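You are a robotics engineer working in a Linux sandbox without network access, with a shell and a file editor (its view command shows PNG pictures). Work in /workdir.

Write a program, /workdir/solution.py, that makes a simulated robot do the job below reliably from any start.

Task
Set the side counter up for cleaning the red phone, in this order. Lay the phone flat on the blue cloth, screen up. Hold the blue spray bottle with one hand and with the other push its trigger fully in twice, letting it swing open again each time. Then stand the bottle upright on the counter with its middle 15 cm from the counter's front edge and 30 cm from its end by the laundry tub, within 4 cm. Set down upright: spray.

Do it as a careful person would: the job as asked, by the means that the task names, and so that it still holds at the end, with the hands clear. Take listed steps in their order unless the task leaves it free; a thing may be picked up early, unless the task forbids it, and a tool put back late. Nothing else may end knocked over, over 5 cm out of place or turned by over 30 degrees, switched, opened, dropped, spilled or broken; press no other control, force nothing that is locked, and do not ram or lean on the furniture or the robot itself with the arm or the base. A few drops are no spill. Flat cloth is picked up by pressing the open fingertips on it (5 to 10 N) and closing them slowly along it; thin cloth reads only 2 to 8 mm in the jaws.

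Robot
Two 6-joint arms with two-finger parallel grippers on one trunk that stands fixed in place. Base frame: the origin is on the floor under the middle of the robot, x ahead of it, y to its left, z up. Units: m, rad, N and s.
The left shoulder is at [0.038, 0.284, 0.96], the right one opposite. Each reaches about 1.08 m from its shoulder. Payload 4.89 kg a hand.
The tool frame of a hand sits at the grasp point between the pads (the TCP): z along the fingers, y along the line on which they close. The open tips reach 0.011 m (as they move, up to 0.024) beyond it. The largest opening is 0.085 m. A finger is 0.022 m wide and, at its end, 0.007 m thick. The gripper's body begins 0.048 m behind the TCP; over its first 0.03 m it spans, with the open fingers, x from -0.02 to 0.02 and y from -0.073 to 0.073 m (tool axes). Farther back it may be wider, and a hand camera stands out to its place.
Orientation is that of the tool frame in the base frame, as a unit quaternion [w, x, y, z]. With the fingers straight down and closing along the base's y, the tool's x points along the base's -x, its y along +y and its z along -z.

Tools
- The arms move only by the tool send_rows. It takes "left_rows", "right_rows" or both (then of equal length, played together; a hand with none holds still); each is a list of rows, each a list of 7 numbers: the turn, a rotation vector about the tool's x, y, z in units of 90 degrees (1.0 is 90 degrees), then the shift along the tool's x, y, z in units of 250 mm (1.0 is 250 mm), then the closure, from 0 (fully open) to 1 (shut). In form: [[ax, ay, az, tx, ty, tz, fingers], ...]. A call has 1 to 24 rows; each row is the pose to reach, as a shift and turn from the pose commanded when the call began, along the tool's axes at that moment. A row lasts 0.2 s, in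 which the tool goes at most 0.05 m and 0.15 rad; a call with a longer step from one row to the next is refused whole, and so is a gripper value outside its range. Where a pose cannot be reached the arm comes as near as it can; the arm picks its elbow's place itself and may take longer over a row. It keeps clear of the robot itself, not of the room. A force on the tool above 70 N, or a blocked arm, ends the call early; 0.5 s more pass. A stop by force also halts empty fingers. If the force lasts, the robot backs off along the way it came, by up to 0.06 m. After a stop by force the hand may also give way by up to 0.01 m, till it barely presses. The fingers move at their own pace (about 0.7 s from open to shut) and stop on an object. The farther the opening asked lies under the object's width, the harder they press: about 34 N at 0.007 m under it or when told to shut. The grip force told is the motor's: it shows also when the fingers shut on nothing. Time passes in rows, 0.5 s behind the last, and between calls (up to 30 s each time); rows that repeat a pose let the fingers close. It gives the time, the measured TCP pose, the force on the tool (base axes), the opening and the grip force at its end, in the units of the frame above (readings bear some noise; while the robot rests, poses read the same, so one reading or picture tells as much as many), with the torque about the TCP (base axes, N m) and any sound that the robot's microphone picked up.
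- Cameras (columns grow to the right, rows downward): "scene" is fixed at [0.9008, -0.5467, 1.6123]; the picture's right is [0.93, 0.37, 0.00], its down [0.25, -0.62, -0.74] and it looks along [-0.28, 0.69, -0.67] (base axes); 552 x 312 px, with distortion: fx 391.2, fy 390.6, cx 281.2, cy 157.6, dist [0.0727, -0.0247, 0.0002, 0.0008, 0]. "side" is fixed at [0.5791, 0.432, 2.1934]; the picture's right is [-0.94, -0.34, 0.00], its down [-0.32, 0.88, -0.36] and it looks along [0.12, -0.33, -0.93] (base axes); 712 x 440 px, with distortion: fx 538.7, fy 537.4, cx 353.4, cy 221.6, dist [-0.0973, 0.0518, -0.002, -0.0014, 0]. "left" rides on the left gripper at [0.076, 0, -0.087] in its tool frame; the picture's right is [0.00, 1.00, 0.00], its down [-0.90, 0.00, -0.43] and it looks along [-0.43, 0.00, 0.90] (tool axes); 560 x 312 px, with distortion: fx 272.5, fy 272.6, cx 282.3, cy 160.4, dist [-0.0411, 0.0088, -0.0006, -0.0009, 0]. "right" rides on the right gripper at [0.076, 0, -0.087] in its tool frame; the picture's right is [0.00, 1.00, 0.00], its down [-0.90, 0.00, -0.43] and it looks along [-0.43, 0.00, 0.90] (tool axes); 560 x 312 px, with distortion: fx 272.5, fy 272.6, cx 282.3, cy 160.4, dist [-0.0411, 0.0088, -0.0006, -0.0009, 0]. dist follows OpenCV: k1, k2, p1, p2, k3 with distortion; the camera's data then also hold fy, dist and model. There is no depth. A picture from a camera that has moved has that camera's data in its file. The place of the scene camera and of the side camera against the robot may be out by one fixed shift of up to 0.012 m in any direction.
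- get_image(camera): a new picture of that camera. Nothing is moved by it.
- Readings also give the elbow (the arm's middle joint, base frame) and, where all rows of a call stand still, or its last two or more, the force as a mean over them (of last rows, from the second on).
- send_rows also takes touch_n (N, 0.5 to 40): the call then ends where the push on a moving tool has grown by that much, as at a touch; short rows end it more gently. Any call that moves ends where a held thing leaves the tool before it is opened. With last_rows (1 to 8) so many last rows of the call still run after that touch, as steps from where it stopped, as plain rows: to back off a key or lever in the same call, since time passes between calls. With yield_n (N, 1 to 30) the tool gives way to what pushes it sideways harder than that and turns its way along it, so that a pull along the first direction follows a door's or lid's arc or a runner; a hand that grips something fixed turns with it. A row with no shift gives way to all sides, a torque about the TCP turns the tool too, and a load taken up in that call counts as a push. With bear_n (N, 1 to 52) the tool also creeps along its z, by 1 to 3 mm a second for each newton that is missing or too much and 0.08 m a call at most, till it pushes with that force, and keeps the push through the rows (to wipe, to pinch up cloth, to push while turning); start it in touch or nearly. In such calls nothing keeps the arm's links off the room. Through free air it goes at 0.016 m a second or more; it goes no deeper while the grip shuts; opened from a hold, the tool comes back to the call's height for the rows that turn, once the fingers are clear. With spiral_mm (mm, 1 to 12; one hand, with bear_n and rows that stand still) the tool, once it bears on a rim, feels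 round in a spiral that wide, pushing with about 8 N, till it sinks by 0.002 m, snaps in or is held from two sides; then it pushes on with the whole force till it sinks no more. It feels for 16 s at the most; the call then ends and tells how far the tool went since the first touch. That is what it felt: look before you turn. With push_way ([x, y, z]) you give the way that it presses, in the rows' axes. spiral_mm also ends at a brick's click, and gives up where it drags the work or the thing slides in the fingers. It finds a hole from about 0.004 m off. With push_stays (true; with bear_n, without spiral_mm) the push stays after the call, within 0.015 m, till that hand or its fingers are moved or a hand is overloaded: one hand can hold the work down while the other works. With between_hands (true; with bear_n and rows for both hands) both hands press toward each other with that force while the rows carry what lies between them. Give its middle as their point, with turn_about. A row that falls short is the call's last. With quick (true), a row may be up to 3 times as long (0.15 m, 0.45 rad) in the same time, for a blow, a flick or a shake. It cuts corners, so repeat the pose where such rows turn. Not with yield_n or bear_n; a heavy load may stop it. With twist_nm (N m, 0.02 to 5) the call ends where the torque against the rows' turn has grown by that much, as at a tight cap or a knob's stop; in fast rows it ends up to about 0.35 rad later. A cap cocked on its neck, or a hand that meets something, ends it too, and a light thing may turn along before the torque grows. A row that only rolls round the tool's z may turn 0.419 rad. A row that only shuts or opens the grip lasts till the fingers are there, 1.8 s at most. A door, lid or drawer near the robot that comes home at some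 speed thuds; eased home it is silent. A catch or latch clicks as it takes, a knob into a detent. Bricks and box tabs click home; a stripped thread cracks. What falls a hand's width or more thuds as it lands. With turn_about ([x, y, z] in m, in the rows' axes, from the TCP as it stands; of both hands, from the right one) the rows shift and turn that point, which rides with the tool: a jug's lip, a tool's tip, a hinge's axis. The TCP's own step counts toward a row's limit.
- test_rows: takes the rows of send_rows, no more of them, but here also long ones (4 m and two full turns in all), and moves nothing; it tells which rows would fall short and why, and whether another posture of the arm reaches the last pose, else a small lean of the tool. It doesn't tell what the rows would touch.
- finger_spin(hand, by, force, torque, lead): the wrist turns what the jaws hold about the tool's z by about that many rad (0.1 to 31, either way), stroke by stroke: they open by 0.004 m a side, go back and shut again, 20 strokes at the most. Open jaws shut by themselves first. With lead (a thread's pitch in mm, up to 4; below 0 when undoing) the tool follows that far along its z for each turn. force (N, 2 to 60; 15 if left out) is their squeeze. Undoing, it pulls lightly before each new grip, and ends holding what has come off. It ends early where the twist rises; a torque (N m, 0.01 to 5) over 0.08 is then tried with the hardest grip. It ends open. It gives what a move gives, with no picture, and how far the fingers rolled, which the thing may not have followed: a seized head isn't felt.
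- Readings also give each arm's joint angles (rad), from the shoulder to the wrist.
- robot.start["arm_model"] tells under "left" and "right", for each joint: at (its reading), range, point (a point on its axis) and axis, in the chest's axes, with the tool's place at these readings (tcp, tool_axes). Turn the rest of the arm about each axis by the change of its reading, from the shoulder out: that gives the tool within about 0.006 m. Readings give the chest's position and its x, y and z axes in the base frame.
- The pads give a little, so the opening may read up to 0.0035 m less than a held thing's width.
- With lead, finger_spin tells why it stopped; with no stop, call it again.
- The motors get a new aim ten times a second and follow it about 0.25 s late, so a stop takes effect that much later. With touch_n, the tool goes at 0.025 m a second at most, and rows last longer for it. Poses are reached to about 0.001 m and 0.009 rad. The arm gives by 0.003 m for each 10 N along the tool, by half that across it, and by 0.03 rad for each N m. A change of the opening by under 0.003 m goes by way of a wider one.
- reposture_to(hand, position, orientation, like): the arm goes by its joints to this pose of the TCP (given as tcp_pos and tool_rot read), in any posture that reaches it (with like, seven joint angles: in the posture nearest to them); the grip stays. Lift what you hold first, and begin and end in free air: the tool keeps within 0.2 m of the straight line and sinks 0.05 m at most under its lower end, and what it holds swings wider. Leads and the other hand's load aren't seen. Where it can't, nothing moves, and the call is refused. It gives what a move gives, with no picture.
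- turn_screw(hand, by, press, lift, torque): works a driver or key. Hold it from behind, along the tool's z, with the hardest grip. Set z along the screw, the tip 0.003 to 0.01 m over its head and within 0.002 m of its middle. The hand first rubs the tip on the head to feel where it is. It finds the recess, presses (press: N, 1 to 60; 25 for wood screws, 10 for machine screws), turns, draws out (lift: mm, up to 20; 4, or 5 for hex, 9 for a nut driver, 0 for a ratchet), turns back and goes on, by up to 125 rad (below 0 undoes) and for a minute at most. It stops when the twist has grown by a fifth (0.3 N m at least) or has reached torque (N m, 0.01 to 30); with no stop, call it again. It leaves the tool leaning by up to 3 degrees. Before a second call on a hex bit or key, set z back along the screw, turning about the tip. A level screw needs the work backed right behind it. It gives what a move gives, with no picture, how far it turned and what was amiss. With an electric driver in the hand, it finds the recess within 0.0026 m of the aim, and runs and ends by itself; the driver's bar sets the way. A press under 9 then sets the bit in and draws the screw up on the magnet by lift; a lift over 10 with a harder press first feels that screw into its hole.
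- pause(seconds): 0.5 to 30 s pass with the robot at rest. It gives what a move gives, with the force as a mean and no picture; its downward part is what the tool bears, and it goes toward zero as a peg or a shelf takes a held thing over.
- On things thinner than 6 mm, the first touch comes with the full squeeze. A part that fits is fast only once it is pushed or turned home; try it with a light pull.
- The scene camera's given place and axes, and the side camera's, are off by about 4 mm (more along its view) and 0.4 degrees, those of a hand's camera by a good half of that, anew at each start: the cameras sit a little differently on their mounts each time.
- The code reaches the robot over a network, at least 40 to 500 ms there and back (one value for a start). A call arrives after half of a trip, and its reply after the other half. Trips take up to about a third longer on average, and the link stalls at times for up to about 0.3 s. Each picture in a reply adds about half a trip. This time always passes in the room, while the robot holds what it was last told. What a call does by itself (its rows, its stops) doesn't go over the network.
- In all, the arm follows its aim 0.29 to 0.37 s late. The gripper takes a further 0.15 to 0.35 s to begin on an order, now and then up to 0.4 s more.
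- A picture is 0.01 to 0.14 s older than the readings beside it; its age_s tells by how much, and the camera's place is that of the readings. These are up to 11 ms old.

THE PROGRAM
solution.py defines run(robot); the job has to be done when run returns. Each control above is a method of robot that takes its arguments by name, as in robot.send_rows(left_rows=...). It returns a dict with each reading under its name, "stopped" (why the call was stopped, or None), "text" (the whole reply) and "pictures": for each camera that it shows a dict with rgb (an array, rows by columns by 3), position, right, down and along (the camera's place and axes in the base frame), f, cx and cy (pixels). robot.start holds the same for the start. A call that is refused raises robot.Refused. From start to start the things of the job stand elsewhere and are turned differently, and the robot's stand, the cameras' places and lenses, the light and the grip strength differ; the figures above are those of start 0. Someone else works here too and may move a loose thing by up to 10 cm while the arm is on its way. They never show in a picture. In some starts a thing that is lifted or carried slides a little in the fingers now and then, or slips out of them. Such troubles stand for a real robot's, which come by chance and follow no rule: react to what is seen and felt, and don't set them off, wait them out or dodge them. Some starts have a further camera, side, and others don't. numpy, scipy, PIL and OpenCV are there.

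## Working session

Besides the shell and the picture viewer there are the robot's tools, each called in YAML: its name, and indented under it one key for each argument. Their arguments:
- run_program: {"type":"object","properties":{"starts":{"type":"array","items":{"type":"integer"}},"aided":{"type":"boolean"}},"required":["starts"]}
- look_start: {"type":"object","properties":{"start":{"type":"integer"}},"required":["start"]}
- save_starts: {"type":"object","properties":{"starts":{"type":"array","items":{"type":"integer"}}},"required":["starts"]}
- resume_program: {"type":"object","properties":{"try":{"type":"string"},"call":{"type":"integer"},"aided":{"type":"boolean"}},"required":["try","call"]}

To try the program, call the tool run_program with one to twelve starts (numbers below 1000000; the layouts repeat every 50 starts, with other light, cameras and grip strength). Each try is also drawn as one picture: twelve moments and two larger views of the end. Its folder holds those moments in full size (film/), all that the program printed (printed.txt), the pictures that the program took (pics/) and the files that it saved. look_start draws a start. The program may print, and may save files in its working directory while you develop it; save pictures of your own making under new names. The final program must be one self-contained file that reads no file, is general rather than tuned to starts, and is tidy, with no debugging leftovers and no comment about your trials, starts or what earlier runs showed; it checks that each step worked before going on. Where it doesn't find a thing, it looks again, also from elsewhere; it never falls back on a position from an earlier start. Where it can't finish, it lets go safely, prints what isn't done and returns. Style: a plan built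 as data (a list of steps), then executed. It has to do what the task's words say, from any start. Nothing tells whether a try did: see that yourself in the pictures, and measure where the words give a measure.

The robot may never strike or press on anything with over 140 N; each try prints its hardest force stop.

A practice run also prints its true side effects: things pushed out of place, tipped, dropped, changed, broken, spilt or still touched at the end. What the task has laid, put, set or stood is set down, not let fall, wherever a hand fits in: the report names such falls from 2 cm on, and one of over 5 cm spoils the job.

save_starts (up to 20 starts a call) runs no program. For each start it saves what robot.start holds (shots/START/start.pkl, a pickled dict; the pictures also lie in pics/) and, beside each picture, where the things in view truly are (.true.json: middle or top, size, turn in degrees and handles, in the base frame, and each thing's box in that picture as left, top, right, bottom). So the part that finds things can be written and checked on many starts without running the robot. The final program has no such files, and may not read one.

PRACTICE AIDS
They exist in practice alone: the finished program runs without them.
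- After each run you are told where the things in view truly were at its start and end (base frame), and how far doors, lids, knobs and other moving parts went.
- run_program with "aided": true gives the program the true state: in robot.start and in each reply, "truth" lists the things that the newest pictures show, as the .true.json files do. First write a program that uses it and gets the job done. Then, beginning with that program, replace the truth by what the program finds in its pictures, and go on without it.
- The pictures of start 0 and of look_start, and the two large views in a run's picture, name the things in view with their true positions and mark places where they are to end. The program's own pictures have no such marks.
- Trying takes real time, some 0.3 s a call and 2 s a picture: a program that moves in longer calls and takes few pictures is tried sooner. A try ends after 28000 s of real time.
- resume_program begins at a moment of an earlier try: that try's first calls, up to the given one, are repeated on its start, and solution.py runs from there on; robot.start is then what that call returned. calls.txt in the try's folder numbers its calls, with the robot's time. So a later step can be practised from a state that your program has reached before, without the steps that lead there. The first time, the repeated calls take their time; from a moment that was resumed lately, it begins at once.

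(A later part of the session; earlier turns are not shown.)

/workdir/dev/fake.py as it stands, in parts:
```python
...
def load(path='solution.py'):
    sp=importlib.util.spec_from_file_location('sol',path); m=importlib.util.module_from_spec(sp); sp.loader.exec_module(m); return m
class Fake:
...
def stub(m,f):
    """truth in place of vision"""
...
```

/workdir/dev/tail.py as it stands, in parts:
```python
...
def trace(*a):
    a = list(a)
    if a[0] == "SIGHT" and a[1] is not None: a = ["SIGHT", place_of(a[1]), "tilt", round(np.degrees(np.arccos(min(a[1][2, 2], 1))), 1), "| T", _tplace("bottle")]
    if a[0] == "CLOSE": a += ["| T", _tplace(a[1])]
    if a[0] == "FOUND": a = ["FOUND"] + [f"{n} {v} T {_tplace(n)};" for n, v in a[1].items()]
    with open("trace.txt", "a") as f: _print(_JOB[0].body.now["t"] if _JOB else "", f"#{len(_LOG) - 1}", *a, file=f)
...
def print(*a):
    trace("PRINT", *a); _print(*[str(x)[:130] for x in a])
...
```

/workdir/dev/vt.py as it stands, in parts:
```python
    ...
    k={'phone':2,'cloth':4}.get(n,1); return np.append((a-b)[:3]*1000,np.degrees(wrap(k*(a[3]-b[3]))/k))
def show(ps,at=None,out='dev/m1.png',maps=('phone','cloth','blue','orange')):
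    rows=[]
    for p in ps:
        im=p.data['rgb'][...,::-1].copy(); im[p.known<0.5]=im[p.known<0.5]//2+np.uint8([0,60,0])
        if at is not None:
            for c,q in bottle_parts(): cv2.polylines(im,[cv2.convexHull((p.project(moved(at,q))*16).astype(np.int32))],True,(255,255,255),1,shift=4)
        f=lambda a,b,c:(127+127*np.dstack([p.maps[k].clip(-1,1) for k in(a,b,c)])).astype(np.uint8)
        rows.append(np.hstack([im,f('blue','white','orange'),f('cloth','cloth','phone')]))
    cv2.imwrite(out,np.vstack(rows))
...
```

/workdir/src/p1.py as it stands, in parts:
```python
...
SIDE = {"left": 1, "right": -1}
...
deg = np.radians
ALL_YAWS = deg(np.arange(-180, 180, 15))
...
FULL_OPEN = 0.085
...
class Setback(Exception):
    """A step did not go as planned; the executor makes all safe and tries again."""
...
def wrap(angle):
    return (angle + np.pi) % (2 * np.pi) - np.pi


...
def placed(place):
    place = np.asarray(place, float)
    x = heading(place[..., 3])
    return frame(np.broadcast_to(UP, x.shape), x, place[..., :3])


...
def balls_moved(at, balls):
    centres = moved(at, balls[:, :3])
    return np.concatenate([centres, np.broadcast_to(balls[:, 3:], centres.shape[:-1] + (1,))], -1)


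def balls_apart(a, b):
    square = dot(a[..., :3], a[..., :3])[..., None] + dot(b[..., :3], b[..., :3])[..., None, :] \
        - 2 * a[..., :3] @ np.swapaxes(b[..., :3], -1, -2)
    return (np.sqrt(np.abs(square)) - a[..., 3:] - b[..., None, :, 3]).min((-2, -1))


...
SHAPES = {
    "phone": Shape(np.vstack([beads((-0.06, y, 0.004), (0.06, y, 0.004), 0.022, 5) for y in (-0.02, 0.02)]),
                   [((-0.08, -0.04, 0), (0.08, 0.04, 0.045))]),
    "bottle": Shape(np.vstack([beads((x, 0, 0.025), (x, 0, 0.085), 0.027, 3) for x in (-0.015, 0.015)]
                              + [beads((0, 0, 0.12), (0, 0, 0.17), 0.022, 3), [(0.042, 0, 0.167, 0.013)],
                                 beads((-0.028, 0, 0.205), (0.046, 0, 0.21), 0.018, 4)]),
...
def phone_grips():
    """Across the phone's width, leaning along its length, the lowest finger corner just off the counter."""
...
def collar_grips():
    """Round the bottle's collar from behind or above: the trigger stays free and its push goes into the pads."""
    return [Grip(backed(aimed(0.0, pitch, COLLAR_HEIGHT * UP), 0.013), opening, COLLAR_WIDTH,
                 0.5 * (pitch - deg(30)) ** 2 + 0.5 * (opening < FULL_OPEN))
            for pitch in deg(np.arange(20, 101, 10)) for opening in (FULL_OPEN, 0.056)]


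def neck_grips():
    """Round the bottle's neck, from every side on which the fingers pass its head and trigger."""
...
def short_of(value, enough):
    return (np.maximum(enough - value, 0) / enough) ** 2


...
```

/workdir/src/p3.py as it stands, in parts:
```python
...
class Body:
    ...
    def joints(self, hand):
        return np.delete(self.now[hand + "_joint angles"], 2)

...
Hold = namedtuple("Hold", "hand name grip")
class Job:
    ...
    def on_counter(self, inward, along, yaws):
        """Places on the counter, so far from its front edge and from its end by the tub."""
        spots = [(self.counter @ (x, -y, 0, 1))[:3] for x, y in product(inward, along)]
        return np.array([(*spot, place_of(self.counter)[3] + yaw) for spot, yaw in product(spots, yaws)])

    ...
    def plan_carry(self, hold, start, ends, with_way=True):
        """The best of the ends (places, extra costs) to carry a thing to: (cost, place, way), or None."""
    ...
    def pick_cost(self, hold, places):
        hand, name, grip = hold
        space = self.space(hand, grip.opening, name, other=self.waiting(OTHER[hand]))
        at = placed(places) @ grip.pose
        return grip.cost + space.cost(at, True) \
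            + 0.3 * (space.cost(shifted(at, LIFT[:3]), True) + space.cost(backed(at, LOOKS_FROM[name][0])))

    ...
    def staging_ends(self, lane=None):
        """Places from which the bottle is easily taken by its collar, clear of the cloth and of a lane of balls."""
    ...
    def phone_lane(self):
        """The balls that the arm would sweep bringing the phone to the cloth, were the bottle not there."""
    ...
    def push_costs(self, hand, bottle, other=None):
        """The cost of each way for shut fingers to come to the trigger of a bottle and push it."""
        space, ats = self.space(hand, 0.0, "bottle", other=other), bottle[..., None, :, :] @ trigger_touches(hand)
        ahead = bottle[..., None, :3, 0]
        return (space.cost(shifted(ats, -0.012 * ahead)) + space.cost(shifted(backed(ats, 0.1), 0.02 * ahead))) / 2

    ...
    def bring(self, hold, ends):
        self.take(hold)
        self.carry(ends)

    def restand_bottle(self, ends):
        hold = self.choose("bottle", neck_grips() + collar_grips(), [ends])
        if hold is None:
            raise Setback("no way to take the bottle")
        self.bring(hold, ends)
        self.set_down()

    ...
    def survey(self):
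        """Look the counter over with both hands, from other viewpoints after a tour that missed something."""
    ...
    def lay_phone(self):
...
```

```bash
cd /workdir && sed -n 1,420p src/p3.py
```

```text
# ---------------------------------------------------------------- moving and looking

class Body:
    """The robot's readings and its elementary moves."""

    def __init__(self, robot):
        self.robot, self.now = robot, dict(robot.start)
        self.arms = {hand: Arm(robot.start, hand) for hand in HANDS}
        self.closure = {hand: 0.0 for hand in HANDS}

    def call(self, name, **arguments):
        try:
            reply = getattr(self.robot, name)(**arguments)
        except self.robot.Refused as refusal:
            raise Setback(f"{name} was refused: {refusal}") from refusal
        self.now.update(reply)
        return reply

    def tool(self, hand):
        w, x, y, z = self.now[hand + "_tool_rot"]
        return pose(Rotation.from_quat([x, y, z, w]).as_matrix(), self.now[hand + "_tcp_pos"])

    def joints(self, hand):
        return np.delete(self.now[hand + "_joint angles"], 2)

    def width(self, hand):
        return self.now[hand + "_grip_width"]

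    def balls(self, hand):
        return self.arms[hand].balls(self.joints(hand), self.width(hand))

    def force(self, hand, seconds=1.0):
        return np.array(self.call("pause", seconds=seconds)[hand + "_wrist_force"])

    def send(self, hand, poses, **guards):
        """Play poses as rows; gives the reason for an early stop, if any."""
        for first in range(0, len(poses), 24):
            steps = np.linalg.inv(self.tool(hand)) @ np.asarray(poses[first:first + 24])
            turns = Rotation.from_matrix(steps[:, :3, :3]).as_rotvec() / (np.pi / 2)
            rows = np.column_stack([turns, steps[:, :3, 3] / 0.25, np.full(len(steps), self.closure[hand])])
            stopped = self.call("send_rows", **{hand + "_rows": rows.tolist()}, **guards)["stopped"]
            if stopped:
                return stopped
        return None

    def follow(self, hand, poses, step, **guards):
        """Go along close-set poses, about step a row."""
        rows, last = [], self.tool(hand)
        for here, ahead in zip(poses, poses[1:]):
            if np.linalg.norm(ahead[:3, 3] - last[:3, 3]) > step \
                    or np.linalg.norm(turn_between(last, ahead)) > min(5 * step, 0.12):
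                rows.append(here)
                last = here
        stopped = self.send(hand, rows + [poses[-1]], **guards)
        if stopped:
            raise Setback(stopped)
        if np.linalg.norm(self.tool(hand)[:3, 3] - poses[-1][:3, 3]) > 0.015:
            raise Setback(f"the {hand} hand fell short")

    def slide(self, hand, to, step=0.015):
        """Go straight to a pose, and close in on it if the arm has not quite got there."""
        self.follow(hand, straight(self.tool(hand), to, step / 4), step)
        if np.linalg.norm(self.tool(hand)[:3, 3] - to[:3, 3]) > 0.0015:
            self.follow(hand, straight(self.tool(hand), to, 0.001), 0.003)

    def feel(self, hand, to, newtons):
        """Creep toward a pose until something pushes back; tells whether it did."""
        return bool(self.send(hand, straight(self.tool(hand), to, 0.002), touch_n=newtons))

    def fingers(self, hand, opening):
        self.closure[hand] = float(1 - opening / FULL_OPEN)
        self.call("send_rows", **{hand + "_rows": [[0, 0, 0, 0, 0, 0, self.closure[hand]]]})


class Eyes:
    """The two hand cameras."""

    def __init__(self, body):
        self.body, self.settings = body, {}

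    def look(self, hand):
        body = self.body
        picture = Picture(body.call("get_image", camera=hand)["pictures"][hand], hand, body.tool(hand))
        picture.hide([moved(picture.tool, part) for part in finger_parts(body.width(hand))], body.balls(OTHER[hand]))
        if hand in self.settings:
            picture.adjust(*self.settings[hand])
        return picture

    def calibrate(self, pictures):
        """Learn each camera's colour cast and seat from its first pictures of the counter."""
        for hand in set(HANDS) - set(self.settings):
            own = [picture for picture in pictures if picture.hand == hand]
            self.settings[hand] = counter_colour(own), sideways_error(own)
            for picture in own:
                picture.adjust(*self.settings[hand])


def looking(eye, target):
    """The tool pose that puts its camera at eye, looking at target, upside down as on a hand pointing down."""
    return frame(target - eye, np.array([-1.0, 0, -0.5]), eye) \
        @ np.linalg.inv(frame(EYE_WAY, np.array([1.0, 0, 0]), EYE_AT))


# ---------------------------------------------------------------- the job

# Where the left hand's camera looks from and to (mirrored for the right).  A free hand waits at WAITING.
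WAITING = ((0.40, 0.40, 1.42), (0.85, 0.12, 0.9))
TOURS = [[((0.48, 0.32, 1.36), (0.72, 0.30, 0.9)), ((0.52, 0.20, 1.42), (0.88, 0.08, 0.9)), WAITING],
         [((0.55, 0.42, 1.40), (0.80, 0.25, 0.9)), ((0.44, 0.17, 1.36), (0.80, 0.12, 0.9)), WAITING]]

LOOKS_FROM = {"phone": (0.08, 0.045, 0.015), "bottle": (0.12, 0.085, 0.055, 0.025, 0.0)}   # back from the grip
LIFT = np.array([0.0, 0.0, 0.03, 0.0])
BOTTLE_WEIGHT = 5.3
TRIGGER_TOUCHED, TRIGGER_HOME, TRIGGER_LEAST_TRAVEL = 3.0, 14.0, 0.008

Hold = namedtuple("Hold", "hand name grip")


class Job:
    def __init__(self, robot):
        self.body = Body(robot)
        self.eyes = Eyes(self.body)
        self.counter = None       # pose of its front corner by the tub, x into the counter
        self.places = {}          # where the things were last seen
        self.surveyed = False     # whether all were seen since the last change
        self.failed_tours = 0
        self.hold = None          # a hand that is at a thing, with its grip
        self.holding = False      # whether its fingers are shut on it
        self.unloaded = None      # that hand's force reading without the thing
        self.set_in_place = set()
        self.strokes = 0

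    # ---- room to move

    def space(self, hand, opening, without=None, load=None, other=None):
        """The room for one arm, with the other one as it stands unless its balls are given."""
        if self.counter is None:
            blocks = [box(ROUGH_COUNTER, (0, -2, -1), (1, 1, 0.25))]
        else:
            blocks = [box(self.counter, *corners) for corners in KEEP_OUT]
        for name, shape in SHAPES.items():
            if name in self.places and name != without:
                blocks += [box(placed(self.places[name]), *corners) for corners in shape.blocks]
        other = self.body.balls(OTHER[hand]) if other is None else other
        return Space(self.body.arms[hand], blocks, other, opening, load)

    @staticmethod
    def viewpoint(hand, sight=WAITING):
        return looking(*np.array(sight) * (1, SIDE[hand], 1))

    def waiting(self, hand):
        arm = self.body.arms[hand]
        return arm.balls(arm.joints(self.viewpoint(hand)), FULL_OPEN)

    def travel(self, hand, to):
        """Take an empty hand to a pose, clear of everything."""
        here = self.body.tool(hand)
        if np.linalg.norm(here[:3, 3] - to[:3, 3]) < 0.005 and np.linalg.norm(turn_between(here, to)) < 0.02:
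            return
        goal = self.body.arms[hand].joints(to)
        space = self.space(hand, self.body.width(hand))
        way = free_route(space, self.body.joints(hand), goal) if np.isfinite(goal).all() else None
        if way is None:
            raise Setback(f"no clear way for the {hand} hand")
        self.body.follow(hand, way, 0.04)

    def retire(self, hand):
        self.travel(hand, self.viewpoint(hand))
        if self.body.closure[hand]:
            self.body.fingers(hand, FULL_OPEN)

    def on_counter(self, inward, along, yaws):
        """Places on the counter, so far from its front edge and from its end by the tub."""
        spots = [(self.counter @ (x, -y, 0, 1))[:3] for x, y in product(inward, along)]
        return np.array([(*spot, place_of(self.counter)[3] + yaw) for spot, yaw in product(spots, yaws)])

    # ---- choosing grips and ways

    def plan_carry(self, hold, start, ends, with_way=True):
        """The best of the ends (places, extra costs) to carry a thing to: (cost, place, way), or None."""
        hand, name, grip = hold
        places, extra = ends(hand)
        other = self.waiting(OTHER[hand])
        loaded = self.space(hand, grip.width, name, balls_moved(np.linalg.inv(grip.pose), SHAPES[name].balls), other)
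        empty = self.space(hand, grip.opening, name, other=other)
        down = placed(places) @ grip.pose
        costs = extra + np.linalg.norm(places[:, :2] - start[:2], axis=1) + 0.2 * np.abs(wrap(places[:, 3] - start[3]))
        for share, space, at in ((1, loaded, down), (0.3, empty, down), (0.3, loaded, shifted(down, LIFT[:3])),
                                 (0.3, empty, backed(down, LOOKS_FROM[name][0]))):
            some = np.isfinite(costs)
            costs[some] += share * space.cost(at[some], True)
        for index in np.argsort(costs)[:np.isfinite(costs).sum()][:9:4]:
            way = carry_route(loaded, grip.pose, start + LIFT, places[index] + LIFT, self.counter) if with_way else ()
            if way is not None:
                return costs[index], places[index], way
        return None

    def pick_cost(self, hold, places):
        hand, name, grip = hold
        space = self.space(hand, grip.opening, name, other=self.waiting(OTHER[hand]))
        at = placed(places) @ grip.pose
        return grip.cost + space.cost(at, True) \
            + 0.3 * (space.cost(shifted(at, LIFT[:3]), True) + space.cost(backed(at, LOOKS_FROM[name][0])))

    def choose(self, name, grips, legs, limit=np.inf):
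        """The best hand and grip to take a thing with and carry it to each of the legs' ends, or None."""
        def total(hold, with_way):
            start = self.places[name]
            cost = float(self.pick_cost(hold, start))
            for ends in legs:
                plan = self.plan_carry(hold, start, ends, with_way) if cost < limit else None
                if plan is None:
                    return np.inf
                cost, start = cost + plan[0], plan[1]
            return cost

        holds = [Hold(hand, name, grip) for hand, grip in product(HANDS, grips)]
        costs = np.array([total(hold, False) for hold in holds])
        for index in np.argsort(costs)[:4]:
            if costs[index] < limit and total(holds[index], True) < limit:
                trace("CHOSE", name, holds[index].hand, round(costs[index], 2))
                return holds[index]
        return None

    # ---- where things go

    def cloth_ends(self, _):
        cloth = self.places["cloth"]
        places = np.array([(*cloth[:2], self.counter[2, 3] + CLOTH_THICK, cloth[3] + yaw) for yaw in ALL_YAWS])
        return places, np.zeros(len(places))

    def pump_ends(self, hand):
        """Over the middle of the counter, the nozzle pointing ahead and across toward the other hand."""
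        places = self.on_counter((0.12, 0.16, 0.2), (0.38, 0.42, 0.46), -SIDE[hand] * deg(np.arange(25, 76, 10)))
        return places, self.push_costs(OTHER[hand], placed(places + LIFT), np.zeros((1, 4))).min(-1)

    def goal_ends(self, _):
        places = self.on_counter([FROM_FRONT], [FROM_END], ALL_YAWS)
        places[:, :3] -= BOTTLE_MIDDLE * heading(places[:, 3])
        return places, np.zeros(len(places))

    def staging_ends(self, lane=None):
        """Places from which the bottle is easily taken by its collar, clear of the cloth and of a lane of balls."""
        places = self.on_counter((0.1, 0.16, 0.22, 0.3), (0.22, 0.38, 0.45, 0.52, 0.6), ALL_YAWS)
        places = places[np.linalg.norm(places[:, :2] - self.places["cloth"][:2], axis=1) > 0.15]
        costs = np.min([self.pick_cost(Hold(hand, "bottle", grip), places)
                        + 0.4 * np.abs(wrap(places[:, 3] + SIDE[hand] * deg(50)))
                        for hand in HANDS for grip in collar_grips()[:10:2]], axis=0)
        if lane is not None:
            gaps = np.array([balls_apart(balls, lane) for balls in balls_moved(placed(places), SHAPES["bottle"].balls)])
            costs = np.where(gaps > 0.03, costs.clip(0, 8) + 6 * short_of(gaps, 0.09), np.inf)
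        return lambda _: (places, costs)

    def phone_lane(self):
        """The balls that the arm would sweep bringing the phone to the cloth, were the bottle not there."""
        bottle = self.places.pop("bottle")
        hold = self.choose("phone", phone_grips(), [self.cloth_ends])
        plan = hold and self.plan_carry(hold, self.places["phone"], self.cloth_ends)
        self.places["bottle"] = bottle
        if not plan:
            raise Setback("no way to bring the phone to the cloth")
        arm, grip = self.body.arms[hold.hand], hold.grip.pose
        way = np.vstack([placed([self.places["phone"], plan[1]]) @ grip, plan[2][::3]])
        return np.concatenate([arm.balls(arm.joints(way), FULL_OPEN),
                               balls_moved(way @ np.linalg.inv(grip), SHAPES["phone"].balls)], 1).reshape(-1, 4)

    def push_costs(self, hand, bottle, other=None):
        """The cost of each way for shut fingers to come to the trigger of a bottle and push it."""
        space, ats = self.space(hand, 0.0, "bottle", other=other), bottle[..., None, :, :] @ trigger_touches(hand)
        ahead = bottle[..., None, :3, 0]
        return (space.cost(shifted(ats, -0.012 * ahead)) + space.cost(shifted(backed(ats, 0.1), 0.02 * ahead))) / 2

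    # ---- looking

    def locate(self, pictures):
        """Note where the pictures show the things; gives the names of those that they do not show."""
        found = {"bottle": find_bottle(pictures, self.counter),
                 **{name: find_flat(pictures, name, self.counter) for name in FLAT_SIZES}}
        self.places.update({name: place for name, place in found.items() if place is not None})
        trace("FOUND", found)
        covered = ["cloth"] if "phone" in self.set_in_place else []
        return [name for name, place in found.items() if place is None and name not in covered]

    def look_closely(self, hand, name):
        """Fit a thing's place to a close picture; it is a setback if the thing is no longer there."""
        pictures, before = [self.eyes.look(hand)], self.places[name]
        if name in FLAT_SIZES:
            place = fit_flat(pictures, name, before)
        else:
            at = fit_bottle(pictures, placed(before), STANDING)
            place = None if at is None else place_of(at)
        trace("CLOSE", name, place)
        if place is None or np.linalg.norm(place[:2] - before[:2]) > 0.02:
            raise Setback(f"the {name} is not where it was")
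        self.places[name] = place

    def held_pose(self):
        return self.body.tool(self.hold.hand) @ np.linalg.inv(self.hold.grip.pose)

    def note_grip(self, at):
        """Take the held thing to be at this pose now."""
        grip = self.hold.grip._replace(pose=np.linalg.inv(at) @ self.body.tool(self.hold.hand))
        self.hold = self.hold._replace(grip=grip)

    def sight_held_bottle(self, hands):
        """Look how the bottle sits in the fingers; gives the pictures, or None if they do not show it."""
        pictures = [self.eyes.look(hand) for hand in hands]
        guesses = [shifted(self.held_pose(), -sunk * UP) for sunk in np.arange(0, 0.04, 0.005)]
        at = fit_bottle(pictures, max(guesses, key=lambda guess: bottle_score(pictures, guess)), IN_HAND)
        trace("SIGHT", at)
        if at is None:
            return None
        self.note_grip(at)
        return pictures

    # ---- handling

    def take(self, hold):
        """Go in for a thing, looking at it on the way, grip it and lift it."""
        hand, name, grip = hold
        body = self.body
        self.retire(OTHER[hand])
        self.set_in_place.discard(name)
        target = lambda: placed(self.places[name]) @ grip.pose
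        self.travel(hand, backed(target(), LOOKS_FROM[name][0]))
        if grip.opening < FULL_OPEN:
            body.fingers(hand, grip.opening)
        self.hold = hold
        self.look_closely(hand, name)
        for back in LOOKS_FROM[name][1:]:
            body.slide(hand, backed(target(), back))
            self.look_closely(hand, name)
        if name == "phone":
            self.straddle_phone(hand, target())
        else:
            body.slide(hand, target())
        self.unloaded = body.force(hand)
        body.fingers(hand, 0)
        self.holding = True
        self.note_grip(placed(self.places[name]))
        self.check_grip()
        body.slide(hand, shifted(body.tool(hand), LIFT[:3]), 0.008)
        self.check_load()

    def straddle_phone(self, hand, grip_at):
        """Feel for the counter beside the phone, then draw back so that the closing tips just clear it."""
        body = self.body
        swing = tip_reach(PHONE_WIDTH) - tip_reach(FULL_OPEN)
        body.slide(hand, backed(grip_at, 0.008), 0.004)
        if not body.feel(hand, backed(grip_at, -swing - 0.015), 3):
            raise Setback("the counter was not felt beside the phone")
        touch = body.tool(hand)
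        height = moved(touch, np.array([(x, 0, tip_reach(FULL_OPEN)) for x in (-0.011, 0.011)]))[:, 2].min()
        trace("TOUCH", height)
        body.slide(hand, backed(touch, swing + 0.0012), 0.003)
        if abs(height - self.counter[2, 3]) > 0.015:
            raise Setback("the fingers met something above the counter")
        self.places["phone"][2] = height
        self.look_closely(hand, "phone")
        if abs(moved(np.linalg.inv(placed(self.places["phone"])), touch[None, :3, 3])[0, 1]) > 0.006:
            raise Setback("the phone is not between the fingers")
        self.counter[2, 3] = height

    def check_grip(self):
        hand, name, grip = self.hold
        trace("GRIP", self.body.width(hand))
        if abs(self.body.width(hand) - grip.width) > 0.0035:
            raise Setback(f"the {name} is not properly between the fingers")

    def check_load(self):
        """Make sure that the thing is in the fingers and, if heavy enough to tell, hangs free."""
        load = (self.unloaded - self.body.force(self.hold.hand))[2]
        trace("LOAD", load)
        self.check_grip()
        if self.hold.name == "bottle" and load < 0.4 * BOTTLE_WEIGHT:
            raise Setback("the hand does not bear the bottle's weight")

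    def carry(self, ends):
        """Bring what is held over the best of the ends, a short stretch at a time, feeling for anything in the way."""
        hand, name, _ = self.hold
        plan = self.plan_carry(self.hold, place_of(self.held_pose()) - LIFT, ends)
        if plan is None:
            raise Setback(f"no clear way to carry the {name}")
        way = np.vstack([straight(self.body.tool(hand), plan[2][0], 0.004), plan[2]])
        for stretch in np.array_split(way, len(way) // 9 + 1):
            self.body.follow(hand, stretch, 0.012, touch_n=4)
            self.check_grip()
        self.check_load()
        self.places[name] = place_of(self.held_pose())

    def set_down(self):
        """Level what is held, lower it until the counter bears it, let go and draw back."""
        hand, name, _ = self.hold
        body = self.body
        if name == "bottle":
            self.sight_held_bottle(HANDS)
        place = place_of(self.held_pose())
        body.slide(hand, placed(place) @ self.hold.grip.pose, 0.005)
        place[2] = self.counter[2, 3]
        borne = name == "bottle" and (self.unloaded - body.force(hand))[2] < 0.2 * BOTTLE_WEIGHT
        borne = borne or body.feel(hand, shifted(placed(place) @ self.hold.grip.pose, -0.012 * UP), 5)
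        trace("DOWN", borne, self.held_pose()[2, 3] - place[2], body.now["stopped"])
        self.places[name] = place
        self.let_go()
        if not borne:
            raise Setback(f"the counter was not felt under the {name}")

    def let_go(self):
        hand, name, grip = self.hold
        self.body.fingers(hand, grip.opening)
        self.hold, self.holding, self.surveyed = None, False, False
        self.body.slide(hand, backed(self.body.tool(hand), LOOKS_FROM[name][0]))

    def bring(self, hold, ends):
        self.take(hold)
        self.carry(ends)

    def restand_bottle(self, ends):
```

```bash
cd /workdir && sed -n '421,$p' src/p3.py; cat dev/tail.py; cat dev/build.sh
```

```text
        hold = self.choose("bottle", neck_grips() + collar_grips(), [ends])
        if hold is None:
            raise Setback("no way to take the bottle")
        self.bring(hold, ends)
        self.set_down()

    def stroke(self, hand, inward):
        """Push the trigger in small steps until, after its travel, it is felt to stand against its stop."""
        body = self.body
        free, pushes, reaches = body.force(hand, 2), [], []
        while len(pushes) < 2 or np.mean(pushes[-2:]) < TRIGGER_HOME:
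            if len(pushes) == 20 or body.send(hand, [shifted(body.tool(hand), 0.0025 * inward)]):
                raise Setback("the trigger's stop was not felt")
            pushes.append((free - body.force(hand, 0.6)) @ inward)
            reaches.append((body.tool(hand) - body.tool(OTHER[hand]))[:3, 3] @ inward)
            self.check_grip()
        trace("PUSH", np.round(pushes, 1), np.round(np.array(reaches) * 1000, 1))
        self.eyes.look(hand)
        if reaches[-1] - reaches[np.argmax(np.array(pushes) > TRIGGER_TOUCHED)] < TRIGGER_LEAST_TRAVEL:
            raise Setback("what the fingers pushed did not give way like the trigger")
        self.strokes += 1

    def check_trigger_open(self, hand):
        pictures = self.sight_held_bottle([hand])
        if pictures is None:
            raise Setback("the bottle is not seen in the hand")
        scores = [bottle_score(pictures, self.held_pose(), swing) for swing in (0.0, TRIGGER_SWING)]
        trace("OPEN", scores)
        if scores[0] <= scores[1]:
            raise Setback("the trigger is not seen to stand open")

    def make_safe(self):
        """After a setback: put down whatever is still held, draw back and see what stands around the hand."""
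        self.surveyed = False
        if self.hold is None:
            return
        self.body.call("pause", seconds=1.5)
        if self.holding and self.body.width(self.hold.hand) > 0.01:
            self.set_down()
        else:
            self.let_go()
        self.locate([self.eyes.look(hand) for hand in HANDS])

    # ---- the steps

    def survey(self):
        """Look the counter over with both hands, from other viewpoints after a tour that missed something."""
        tour = TOURS[self.failed_tours % len(TOURS)]
        if self.counter is not None and not self.failed_tours:
            tour = tour[1:]
        hands = sorted(HANDS, key=lambda hand: self.body.tool(hand)[2, 3])
        for hand in hands if self.counter is not None else ():
            self.retire(hand)
        pictures = []
        for sight, hand in product(tour, hands):
            self.travel(hand, self.viewpoint(hand, sight))
            pictures.append(self.eyes.look(hand))
        self.eyes.calibrate(pictures)
        if self.counter is None:
            self.counter = find_counter(pictures)
        missing = ["counter"] if self.counter is None else self.locate(pictures)
        if missing:
            self.failed_tours += 1
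            raise Setback("not seen: " + ", ".join(missing))
        self.surveyed, self.failed_tours = True, 0

    def lay_phone(self):
        hold = self.choose("phone", phone_grips(), [self.cloth_ends], limit=7)
        if hold is None:
            lane = self.phone_lane()
            if balls_apart(balls_moved(placed(self.places["bottle"]), SHAPES["bottle"].balls), lane) < 0.025:
                self.restand_bottle(self.staging_ends(lane))
                return
            hold = self.choose("phone", phone_grips(), [self.cloth_ends])
        if hold is None:
            raise Setback("no way to bring the phone to the cloth")
        self.bring(hold, self.cloth_ends)
        cloth = fit_flat([self.eyes.look(hand) for hand in HANDS], "cloth", self.places["cloth"])
        trace("CLOTH", cloth)
        if cloth is None:
            raise Setback("the cloth is not seen under the phone")
        self.set_down()
        self.set_in_place.add("phone")

    def hold_bottle(self):
        """Take the bottle by its collar; where that cannot be reached, first stand it where it can."""
        hold = self.choose("bottle", collar_grips(), [self.pump_ends, self.goal_ends], limit=8)
        if hold is None:
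            self.restand_bottle(self.staging_ends())
        else:
            self.bring(hold, self.pump_ends)

    def pump(self):
        body, hand = self.body, OTHER[self.hold.hand]
        costs = self.push_costs(hand, self.held_pose())
        if not np.isfinite(costs).any():
            raise Setback("no way to reach the trigger")
        touch = trigger_touches(hand)[costs.argmin()]
        before = lambda gap: self.held_pose() @ shifted(touch, (gap, 0, 0))
        body.fingers(hand, 0)
        self.travel(hand, backed(before(0.02), 0.1))
        try:
            self.check_trigger_open(hand)
            body.slide(hand, before(0.02))
            self.check_trigger_open(hand)
            while self.strokes < STROKES:
                self.check_load()
                clear = body.tool(hand)
                try:
                    body.slide(hand, before(0.005), 0.004)
                    self.stroke(hand, -self.held_pose()[:3, 0])
                finally:
                    body.slide(hand, clear, 0.005)
                self.check_trigger_open(hand)
        finally:
            body.slide(hand, backed(body.tool(hand), max(0.1 - np.linalg.norm((body.tool(hand) - before(0.02))[:3, 3]), 0)))
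            self.retire(hand)

    def stand_bottle(self):
        if self.holding:
            self.carry(self.goal_ends)
            self.set_down()
        else:
            self.restand_bottle(self.goal_ends)
        self.set_in_place.add("bottle")

    # ---- whether they are done

    def phone_is_laid(self):
        return "phone" in self.set_in_place \
            and np.linalg.norm(self.places["phone"][:2] - self.places["cloth"][:2]) < 0.025

    def is_pumped(self):
        return self.strokes >= STROKES

    def bottle_is_placed(self):
        if "bottle" not in self.set_in_place:
            return False
        middle = self.places["bottle"][:3] + BOTTLE_MIDDLE * heading(self.places["bottle"][3])
        return np.linalg.norm((middle - self.on_counter([FROM_FRONT], [FROM_END], [0])[0, :3])[:2]) < GOAL_TOLERANCE / 2


# The first step that is not done is the next one to do, so the survey comes round again after each change.
Step = namedtuple("Step", "title do done")
PLAN = [
    Step("look the counter over, hands clear", Job.survey, lambda job: job.surveyed),
    Step("lay the phone on the cloth", Job.lay_phone, Job.phone_is_laid),
    Step("hold the bottle", Job.hold_bottle, lambda job: job.holding or job.is_pumped()),
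    Step("push the trigger fully in twice", Job.pump, Job.is_pumped),
    Step("stand the bottle in its place", Job.stand_bottle, Job.bottle_is_placed),
]
MOST_STEPS, MOST_SETBACKS = 45, 14


def attempt(title, action, *arguments):
    """Run an action; a setback is printed and gives False."""
    try:
        action(*arguments)
    except Setback as setback:
        print(f"{title}: {setback}")
        return False
    return True


def run(robot):
    job, setbacks = Job(robot), 0
    for _ in range(MOST_STEPS):
        step = next((step for step in PLAN if not step.done(job)), None)
        if step is None:
            print("The job is done.")
            return
        trace("STEP", step.title)
        if not attempt(step.title, step.do, job):
            setbacks += 1
            attempt("make safe", job.make_safe)
            if setbacks == MOST_SETBACKS:
                break
    attempt("make safe", job.make_safe)
    for hand in HANDS:
        attempt("draw back", job.retire, hand)
    print("Not done:", "; ".join(step.title for step in PLAN[1:] if not step.done(job)) or "the last look")


# ---- development harness (not part of the final program)
import pickle as _pickle
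np.set_printoptions(precision=4, suppress=True, linewidth=220)
_LOG, _JOB, _TRUTH = [], [], {}
def _tplace(n):
    try:
        if n == "phone":
            t = _TRUTH["red phone"]; return np.array([*t["centre"][:2], t["centre"][2] - 0.004, wrap(deg(t["yaw"] + 90)), t.get("tilt", 0)])
        if n == "cloth": return np.array(_TRUTH["screen cloth"]["centre"])
        t = _TRUTH["alcohol spray"]; yaw = wrap(deg(t["yaw"] + 180))
        return np.append(np.array(t["centre"]) - 0.0095 * heading(yaw) - 0.1122 * UP, [yaw, t.get("tilt", 0)])
    except KeyError: return None
def trace(*a):
    a = list(a)
    if a[0] == "SIGHT" and a[1] is not None: a = ["SIGHT", place_of(a[1]), "tilt", round(np.degrees(np.arccos(min(a[1][2, 2], 1))), 1), "| T", _tplace("bottle")]
    if a[0] == "CLOSE": a += ["| T", _tplace(a[1])]
    if a[0] == "FOUND": a = ["FOUND"] + [f"{n} {v} T {_tplace(n)};" for n, v in a[1].items()]
    with open("trace.txt", "a") as f: _print(_JOB[0].body.now["t"] if _JOB else "", f"#{len(_LOG) - 1}", *a, file=f)
_print = print
def print(*a):
    trace("PRINT", *a); _print(*[str(x)[:130] for x in a])
_look, _init, _run = Eyes.look, Job.__init__, run
def _logged(self, hand):
    p = _look(self, hand); fresh = {t["name"]: t for t in self.body.now.get("truth", [])}; _TRUTH.update(fresh)
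    import sys
    _LOG.append(dict(cam=hand, tag=sys._getframe(1).f_code.co_name, pic=p.data, truth=fresh, st={k: v for k, v in self.body.now.items() if k not in ("pictures", "truth", "text")}))
    if _LOG[-1]["tag"] == "stroke": trace("TRIGGER", fresh.get("alcohol spray trigger", {}).get("now"))
    return p
def _made(self, robot): _init(self, robot); _JOB.append(self)
Eyes.look, Job.__init__ = _logged, _made
def run(robot):
    try: _run(robot)
    finally: _pickle.dump(_LOG, open("log.pkl", "wb"))
#!/bin/bash
cd /workdir; cat src/p1.py src/p2.py src/p3.py dev/tail.py > solution.py
```

```bash
cd /workdir && cat dev/fake.py
```

```text
"""kinematic dry run of the aided build, on saved or random layouts"""
import sys,json,glob,pickle,time,io,contextlib,importlib.util
import numpy as np
def load(path='solution.py'):
    sp=importlib.util.spec_from_file_location('sol',path); m=importlib.util.module_from_spec(sp); sp.loader.exec_module(m); return m
class Fake:
    class Refused(Exception): pass
    def __init__(s,m,n,seed=None):
        s.m=m; s.start=pickle.load(open(f'shots/{n}/start.pkl','rb')); T={}
        for f in glob.glob(f'shots/{n}/pics/*.true.json'):
            for t in json.load(open(f))['things']: T[t['name']]=t
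        s.T=T; s.dy=T['side counter']['top'][1]-0.13
        p=T['red phone']; b=T['alcohol spray']; yaw=np.radians(b['yaw']+180)
        s.P={'phone':m.placed([*p['centre'][:2],0.896,np.radians(p['yaw']+90)]),'bottle':m.placed([*(np.array(b['centre'])-0.0095*m.heading(yaw))[:2],0.896,yaw])}
        if seed is not None:
            r=np.random.default_rng(seed); cl=np.array(T['screen cloth']['centre'][:2])
            while 1:
                a=np.array([r.uniform(0.64,0.95),r.uniform(-0.03,0.28)+s.dy]); c=np.array([r.uniform(0.64,0.99),r.uniform(-0.08,0.28)+s.dy]); ya,yc=r.uniform(-np.pi,np.pi,2)
                if np.linalg.norm(a-c)>0.14 and np.linalg.norm(a-cl)>0.17 and np.linalg.norm(c-cl)>0.118 and c[0]+0.026+0.033*max(np.cos(yc),-0.5*np.cos(yc))<1.017: break
            s.P={'phone':m.placed([*a,0.896,ya]),'bottle':m.placed([*c,0.896,yc])}
        s.P0={k:m.place_of(v).round(3) for k,v in s.P.items()}
        s.hold=None; s.st=dict(s.start); s.arms={h:m.Arm(s.start,h) for h in m.HANDS}; s.start['truth']=s.truth(); s.rows=0; s.picks=[]; s.cl={'left':0,'right':0}
    def truth(s):
        m=s.m; T=s.T; p=m.place_of(s.P['phone']); T['red phone'].update(centre=list((p[:3]+[0,0,0.004]).round(4)),yaw=round(np.degrees(p[3])-90,1))
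        B=s.P['bottle']; T['alcohol spray'].update(centre=list((B@[0.0095,0,0.1122,1])[:3].round(4)),yaw=round(np.degrees(m.place_of(B)[3])+180,1))
        T['alcohol spray trigger'].update(axis=list(B[:3,1]),pivot=list((B@[0.0365,0,0.203,1])[:3]))
        return [dict(t) for t in T.values()]
    def tool(s,h):
        w,x,y,z=s.st[h+'_tool_rot']; return s.m.pose(s.m.Rotation.from_quat([x,y,z,w]).as_matrix(),s.st[h+'_tcp_pos'])
    def send_rows(s,**k):
        m=s.m; s.st['stopped']=None
        for h in m.HANDS:
            if h+'_rows' not in k: continue
            B=s.tool(h); last=np.eye(4); assert len(k[h+'_rows'])<=24
            for r in k[h+'_rows']:
                D=m.pose(m.Rotation.from_rotvec(np.array(r[:3])*np.pi/2).as_matrix(),np.array(r[3:6])*0.25)
                assert np.linalg.norm(D[:3,3]-last[:3,3])<0.05 and np.linalg.norm(m.turn_between(D,last))<0.15,'long row'
                last=D; T=B@D; s.rows+=1; s.st['t']=round(s.st['t']+0.2,1)
                if 'touch_n' in k:
                    low=(T@s.hold[2])[2,3] if s.hold and s.hold[0]==h else m.moved(T,np.array([(x,0,0.011) for x in(-0.011,0.011)]))[:,2].min()
                    if low<0.8955: T=m.shifted(T,[0,0,0.896-low]); s.st['stopped']='touch'
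                a=s.arms[h]; lo,hi=a.low.copy(),a.high.copy(); a.low=lo-0.08; a.high=hi+0.08; q=a.joints(T); a.low,a.high=lo,hi
                assert np.isfinite(q).all(),'unreachable row'
                x,y,z,w=m.Rotation.from_matrix(T[:3,:3]).as_quat()
                s.st[h+'_tcp_pos']=list(T[:3,3]); s.st[h+'_tool_rot']=[w,x,y,z]; s.st[h+'_joint angles']=list(np.insert(q,2,0))
                if s.hold and s.hold[0]==h: s.P[s.hold[1]]=T@s.hold[2]
                if s.st['stopped']: break
            c=r[6]
            if c!=s.cl[h]:
                s.cl[h]=c; w=0.085*(1-c)
                if s.hold and s.hold[0]==h: s.hold=None
                if c==1:
                    for n,pt,ww in(('phone',[0,0,0.015,1],0.073),('bottle',[0,0,0.171,1],0.033),('bottle',[0,0,0.147,1],0.028)):
                        if np.linalg.norm((s.P[n]@pt)[:3]-T[:3,3])<0.018:
                            s.hold=(h,n,np.linalg.inv(T)@s.P[n]); w=ww; z=s.hold[2][2,:3]; s.picks.append(f'{h[0]}:{n}{ww*1000:.0f} p{np.degrees(np.arcsin(-T[2,2])):.0f} h{np.degrees(np.arctan2(z[1],z[0])):.0f}'); break
                s.st[h+'_grip_width']=w
        return s.out()
    def out(s):
        m=s.m
        for h in m.HANDS:
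            F=np.zeros(3)
            if s.hold and s.hold[0]==h and s.P[s.hold[1]][2,3]>0.9: F[2]=-{'phone':1.8,'bottle':5.3}[s.hold[1]]
            if s.hold and s.hold[0]!=h and s.hold[1]=='bottle':
                p=(np.linalg.inv(s.P['bottle'])@s.tool(h))[:3,3]
                if abs(p[1])<0.03 and p[0]<0.06: F=s.P['bottle'][:3,0]*(5+(0.06-p[0])*700)
            s.st[h+'_wrist_force']=list(F)
        return dict(s.st,pictures={},truth=s.truth())
    def get_image(s,camera): return dict(s.out(),pictures={camera:None})
    def pause(s,**k): return s.out()
def stub(m,f):
    """truth in place of vision"""
    notes=[]
    m.trace=lambda *a: notes.append(f'{a[1][0]}{a[2][0]}{a[3]}') if a[0]=='CHOSE' else None
    m.Eyes.look=lambda s,h:None; m.Eyes.calibrate=lambda s,p:None
    m.find_counter=lambda p:m.placed([0.6,0.51+f.dy,0.896,0])
    def flat(n,near=None):
        if n=='cloth': return np.array([*f.T['screen cloth']['centre'][:2],0.896,0.0])
        return m.place_of(f.P['phone'])
    m.find_flat=lambda p,n,c:flat(n); m.fit_flat=lambda p,n,c:flat(n)
    m.find_bottle=lambda p,c:m.place_of(f.P['bottle']); m.fit_bottle=lambda p,a,s:f.P['bottle'].copy(); m.bottle_score=lambda p,a,s=0:-s
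    return notes
def one(a):
    m=load(a[2]); f=Fake(m,a[0],a[1]); notes=stub(m,f); buf=io.StringIO(); t=time.time()
    try:
        with contextlib.redirect_stdout(buf): m._run(f)
    except Exception as e:
        import traceback; buf.write('crash '+traceback.format_exc().replace('\n',' | ')[-700:])
    bad=list(dict.fromkeys(l for l in buf.getvalue().split('\n') if l and 'is done' not in l))
    return f'{a[0]} {a[1]} {time.time()-t:.0f}s ph {f.P0["phone"][[0,1,3]].round(2)} bo {f.P0["bottle"][[0,1,3]].round(2)} {" ".join(f.picks)} | {" ".join(notes)} {bad or ""}'
if __name__=='__main__':
    from multiprocessing import Pool
    a,b=int(sys.argv[2]),int(sys.argv[3])
    jobs=[(n%20,n if sys.argv[1]=='rand' else None,sys.argv[4] if len(sys.argv)>4 else 'solution.py') for n in range(a,b)]
    with Pool(2) as p:
        for r in p.imap(one,jobs): print(r,flush=True)
```

View /workdir/start0/pics/000_scene.png

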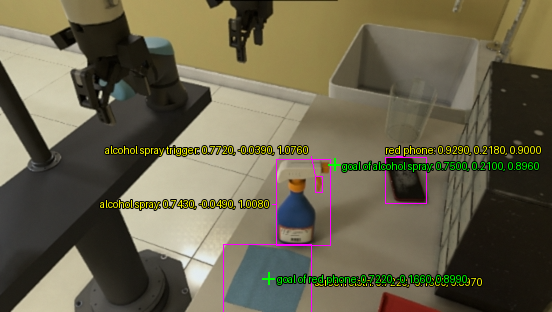

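```bash
cd /workdir && export OMP_NUM_THREADS=1 OPENBLAS_NUM_THREADS=1 && cat > dev/d1.py <<'EOF'
import sys,time; sys.path.insert(0,'dev')
from fake import *
n=int(sys.argv[1]); seed=int(sys.argv[2]) if len(sys.argv)>2 else None
m=load(); f=Fake(m,n,seed); notes=stub(m,f)
j=m.Job(f); j.survey(); print(j.places)
np.set_printoptions(precision=2,suppress=True,linewidth=200)
for h in m.HANDS:
    print(h,'phone',np.array([j.pick_cost(m.Hold(h,'phone',g),j.places['phone']) for g in m.phone_grips()]))
    print(h,'neck',np.array([j.pick_cost(m.Hold(h,'bottle',g),j.places['bottle']) for g in m.neck_grips()]))
    print(h,'collar',np.array([j.pick_cost(m.Hold(h,'bottle',g),j.places['bottle']) for g in m.collar_grips()]))
b=j.places.pop('bottle')
for h in m.HANDS:
    print(h,'phone nb',np.array([j.pick_cost(m.Hold(h,'phone',g),j.places['phone']) for g in m.phone_grips()]))
j.places['bottle']=b
lane=j.phone_lane(); print(notes)
P,C=j.staging_ends(lane)(0)
ok=np.isfinite(C); print(ok.sum(), np.unique(P[ok][:,:2].round(2),axis=0))
import matplotlib; matplotlib.use('Agg'); import matplotlib.pyplot as plt
fig,ax=plt.subplots(figsize=(7,7))
for x,y,z,r in lane:
    if z-r<0.896+0.23: ax.add_patch(plt.Circle((-y,x),r,alpha=0.05))
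ax.plot(-P[:,1],P[:,0],'k.'); ax.plot(-P[ok,1],P[ok,0],'go'); ax.plot(-b[1],b[0],'b*',ms=15); ax.set_xlim(-0.6,0.6); ax.set_ylim(0.3,1.1); ax.set_aspect(1); fig.savefig('dev/m1.png',dpi=80)
EOF
python dev/d1.py 0; python dev/d1.py 17
```

```text
{'bottle': array([ 0.7341, -0.0522,  0.896 ,  0.3491]), 'phone': array([ 0.929 ,  0.218 ,  0.896 , -1.2217]), 'cloth': array([ 0.722, -0.166,  0.896,  0.   ])}
left phone [ inf  inf  inf  inf  inf  inf  inf  inf  inf 1.57 1.41  inf  inf  inf  inf  inf  inf  inf  inf  inf  inf 1.18 0.89 1.05 1.57  inf  inf  inf  inf  inf  inf  inf  inf  inf]
left neck [0.   0.5  0.   0.5  0.   0.5  0.   0.5  0.   0.5  0.   0.5  0.   0.5  0.   0.5  0.29 0.79 0.15 0.65  inf  inf 2.01 2.51  inf  inf 2.09 2.59  inf  inf  inf  inf  inf  inf  inf  inf  inf  inf  inf
  inf 0.52 1.02  inf  inf]
left collar [0.12 0.62 0.   0.5  0.02 0.52 0.06 0.56 0.14 0.64 0.33 0.83  inf  inf  inf  inf  inf  inf]
right phone [inf inf inf inf inf inf inf inf inf inf inf inf inf inf inf inf inf inf inf inf inf inf inf inf inf inf inf inf inf inf inf inf inf inf]
right neck [ inf  inf 1.77 2.27 0.25 0.75 0.12 0.62 0.   0.5  0.   0.5  0.   0.5  0.   0.5  0.   0.5  0.   0.5  0.   0.5  0.   0.5  0.01 0.51 0.   0.5  0.52 1.02 0.28 0.78 1.83 2.33 1.09 1.59  inf  inf  inf
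  inf  inf  inf 2.58 3.08]
right collar [0.02 0.52 0.   0.5  0.02 0.52 0.06 0.56 0.14 0.64 0.24 0.74 0.39 0.89  inf  inf  inf  inf]
left phone nb [ inf  inf  inf  inf  inf  inf  inf  inf  inf 1.57 1.41  inf  inf  inf  inf  inf  inf  inf  inf  inf  inf 1.18 0.89 1.05 1.57  inf  inf  inf  inf  inf  inf  inf  inf  inf]
right phone nb [inf inf inf inf inf inf inf inf inf inf inf inf inf inf inf inf inf inf inf inf inf inf inf inf inf inf inf inf inf inf inf inf inf inf]
['pl1.34']
0 []
{'bottle': array([ 0.6572,  0.0634,  0.896 , -1.693 ]), 'phone': array([ 0.893 ,  0.151 ,  0.896 , -0.2094]), 'cloth': array([ 0.722, -0.166,  0.896,  0.   ])}
left phone [ inf  inf  inf  inf  inf  inf  inf  inf 0.86 0.18 0.12 0.49 1.76  inf  inf  inf  inf  inf  inf  inf  inf  inf  inf  inf  inf  inf  inf  inf  inf  inf  inf  inf  inf  inf]
left neck [ inf  inf  inf  inf  inf  inf  inf  inf  inf  inf 0.65 1.15 0.93 1.43 0.34 0.84 2.27 2.77 1.1  1.6  2.5  3.   1.27 1.77 0.8  1.3  0.45 0.95 0.05 0.55 0.02 0.52 0.   0.5  0.   0.5   inf  inf  inf
  inf  inf  inf 0.5  1.  ]
left collar [0.87 1.37 0.2  0.7  0.02 0.52 0.06 0.56 0.14 0.64 0.24 0.74 0.38 0.88 0.56 1.06 0.81 1.31]
right phone [inf inf inf inf inf inf inf inf inf inf inf inf inf inf inf inf inf inf inf inf inf inf inf inf inf inf inf inf inf inf inf inf inf inf]
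right neck [ inf  inf  inf  inf  inf  inf  inf  inf  inf  inf  inf  inf  inf  inf  inf  inf  inf  inf  inf  inf  inf  inf  inf  inf  inf  inf  inf  inf  inf  inf  inf  inf  inf  inf 3.06 3.56 1.18 1.68 0.7
 1.2   inf  inf  inf  inf]
right collar [ inf  inf  inf  inf  inf  inf  inf  inf  inf  inf  inf  inf  inf  inf  inf  inf 0.78 1.28]
left phone nb [ inf  inf  inf  inf  inf  inf  inf  inf 0.86 0.18 0.11 0.48 1.74  inf  inf  inf  inf  inf  inf  inf  inf  inf  inf  inf  inf  inf  inf  inf  inf  inf  inf  inf  inf  inf]
right phone nb [ inf  inf  inf  inf  inf  inf  inf  inf  inf  inf  inf  inf  inf  inf  inf  inf 4.77 3.33  inf  inf  inf  inf  inf  inf  inf  inf  inf  inf  inf  inf  inf  inf  inf  inf]
['pl0.53']
8 [[0.9  0.29]]Traceback (most recent call last):
  File "/workdir/dev/d1.py", line 18, in <module>
    import matplotlib; matplotlib.use('Agg'); import matplotlib.pyplot as plt
    ^^^^^^^^^^^^^^^^^
ModuleNotFoundError: No module named 'matplotlib'
Traceback (most recent call last):
  File "/workdir/dev/d1.py", line 18, in <module>
    import matplotlib; matplotlib.use('Agg'); import matplotlib.pyplot as plt
    ^^^^^^^^^^^^^^^^^
ModuleNotFoundError: No module named 'matplotlib'
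```

```bash
cd /workdir && export OMP_NUM_THREADS=1 OPENBLAS_NUM_THREADS=1 && cat dev/ed.py && python - <<'EOF'
import re
s=open('src/p3.py').read()
old=s[s.index('    def choose(self'):s.index('    # ---- where things go')]
new='''    def options(self, name, grips, legs, limit=np.inf):
        """Holds, the best first, to take a thing with and carry it to each of the legs' ends, with their costs."""
        def total(hold, with_way):
            start = self.places[name]
            cost = float(self.pick_cost(hold, start))
            for ends in legs:
                plan = self.plan_carry(hold, start, ends, with_way) if cost < limit else None
                if plan is None:
                    return np.inf
                cost, start = cost + plan[0], plan[1]
            return cost

        holds = [Hold(hand, name, grip) for hand, grip in product(HANDS, grips)]
        costs = np.array([total(hold, False) for hold in holds])
        for index in np.argsort(costs)[:6]:
            if costs[index] < limit and total(holds[index], True) < limit:
                trace("CHOSE", name, holds[index].hand, round(costs[index], 2))
                yield holds[index], costs[index]

    def choose(self, *arguments):
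        return next((hold for hold, _ in self.options(*arguments)), None)

'''
s=s.replace(old,new)
old=s[s.index('    def staging_ends(self'):s.index('    def push_costs(')]
new='''    def staging_ends(self, lanes=None):
        """Places from which the bottle is easily taken by its collar, clear of the cloth and of one of the lanes."""
        places = self.on_counter((0.08, 0.15, 0.22, 0.28, 0.34), (0.22, 0.38, 0.45, 0.52, 0.58, 0.64), ALL_YAWS)
        places = places[np.linalg.norm(places[:, :2] - self.places["cloth"][:2], axis=1) > 0.15]
        costs = np.min([self.pick_cost(Hold(hand, "bottle", grip), places)
                        + 0.4 * np.abs(wrap(places[:, 3] + SIDE[hand] * deg(50)))
                        for hand in HANDS for grip in collar_grips()[:10:2]], axis=0)
        if lanes is not None:
            bottles = balls_moved(placed(places), SHAPES["bottle"].balls)
            gaps = np.array([[balls_apart(balls, lane) for lane, _ in lanes] for balls in bottles])
            crowding = np.where(gaps > 0.02, 4 * short_of(gaps, 0.08), np.inf)
            costs = costs.clip(0, 8) + (crowding + [cost for _, cost in lanes]).min(1)
        return lambda _: (places, costs)

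    def phone_lanes(self):
        """Ways to bring the phone to the cloth, were the bottle not there: the balls that each sweeps, and its cost."""
        bottle, lanes = self.places.pop("bottle"), []
        for hold, cost in self.options("phone", phone_grips(), [self.cloth_ends]):
            _, end, way = self.plan_carry(hold, self.places["phone"], self.cloth_ends)
            arm, grip = self.body.arms[hold.hand], hold.grip.pose
            way = np.vstack([placed([self.places["phone"], end]) @ grip, way[::3]])
            balls = [arm.balls(arm.joints(way), FULL_OPEN), balls_moved(way @ np.linalg.inv(grip), SHAPES["phone"].balls)]
            lanes.append((np.concatenate(balls, 1).reshape(-1, 4), cost))
        self.places["bottle"] = bottle
        return lanes

'''
s=s.replace(old,new)
old=s[s.index('    def lay_phone(self'):s.index('        self.bring(hold, self.cloth_ends)')]
new='''    def lay_phone(self):
        """Bring the phone to the cloth; where the bottle is in the way, first stand that aside."""
        hold = self.choose("phone", phone_grips(), [self.cloth_ends], 7)
        if hold is None:
            lanes, bottle = self.phone_lanes(), balls_moved(placed(self.places["bottle"]), SHAPES["bottle"].balls)
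            if lanes and balls_apart(bottle, lanes[0][0]) < 0.025:
                self.restand_bottle(self.staging_ends(lanes))
                return
            hold = self.choose("phone", phone_grips(), [self.cloth_ends])
        if hold is None:
            raise Setback("no way to bring the phone to the cloth")
'''
s=s.replace(old,new)
s=s.replace('[self.pump_ends, self.goal_ends], limit=8)','[self.pump_ends, self.goal_ends], 8)')
open('src/p3.py','w').write(s)
EOF
dev/build.sh; timeout 500 python dev/fake.py saved 0 1 & timeout 500 python dev/fake.py saved 17 18; wait
```

```text
import pickle,glob,sys,numpy as np,cv2
sys.path.insert(0,'dev'); from base import project
rows=[]
for r in ['runs/005_start5','runs/005_start2','runs/004_start4','runs/005_start11']:
    L=pickle.load(open(r+'/log.pkl','rb')); ims=[]; dy=L[0]['truth']['side counter']['top'][1]-0.13
    for i in (4,6,8,7,9):
        p=L[i]['pic']; X,Y=np.meshgrid(np.arange(0.5,1.0,0.002),np.arange(0.15,0.75,0.002)+dy,indexing='ij'); uv=project(p,np.stack([X,Y,X*0+0.896],-1)).astype(np.float32)
        im=cv2.remap(p['rgb'],uv[...,0],uv[...,1],1)[...,::-1].copy(); im[50,:8]=(0,0,255); im[:8,180]=(0,0,255); im[-8:,180]=(0,0,255); ims.append(im)
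    rows.append(np.hstack(ims))
cv2.imwrite('dev/m1.png',np.vstack(rows))
0 None 16s ph [ 0.93  0.22 -1.22] bo [ 0.73 -0.05  0.35] r:bottle33 p40 h0 l:phone73 p72 h-0 r:bottle33 p40 h0 | pl1.34 pl1.58 pl1.63 pl1.92 pl2.39 pl2.45 br2.88 pl1.34 br0.5 
17 None 20s ph [ 0.89  0.15 -0.21] bo [ 0.66  0.06 -1.69] l:bottle33 p50 h0 l:phone73 p78 h-0 l:bottle33 p60 h0 | pl0.53 pl0.85 pl0.93 pl2.11 pr4.07 pr7.19 bl2.43 pl2.52 bl0.47 
```

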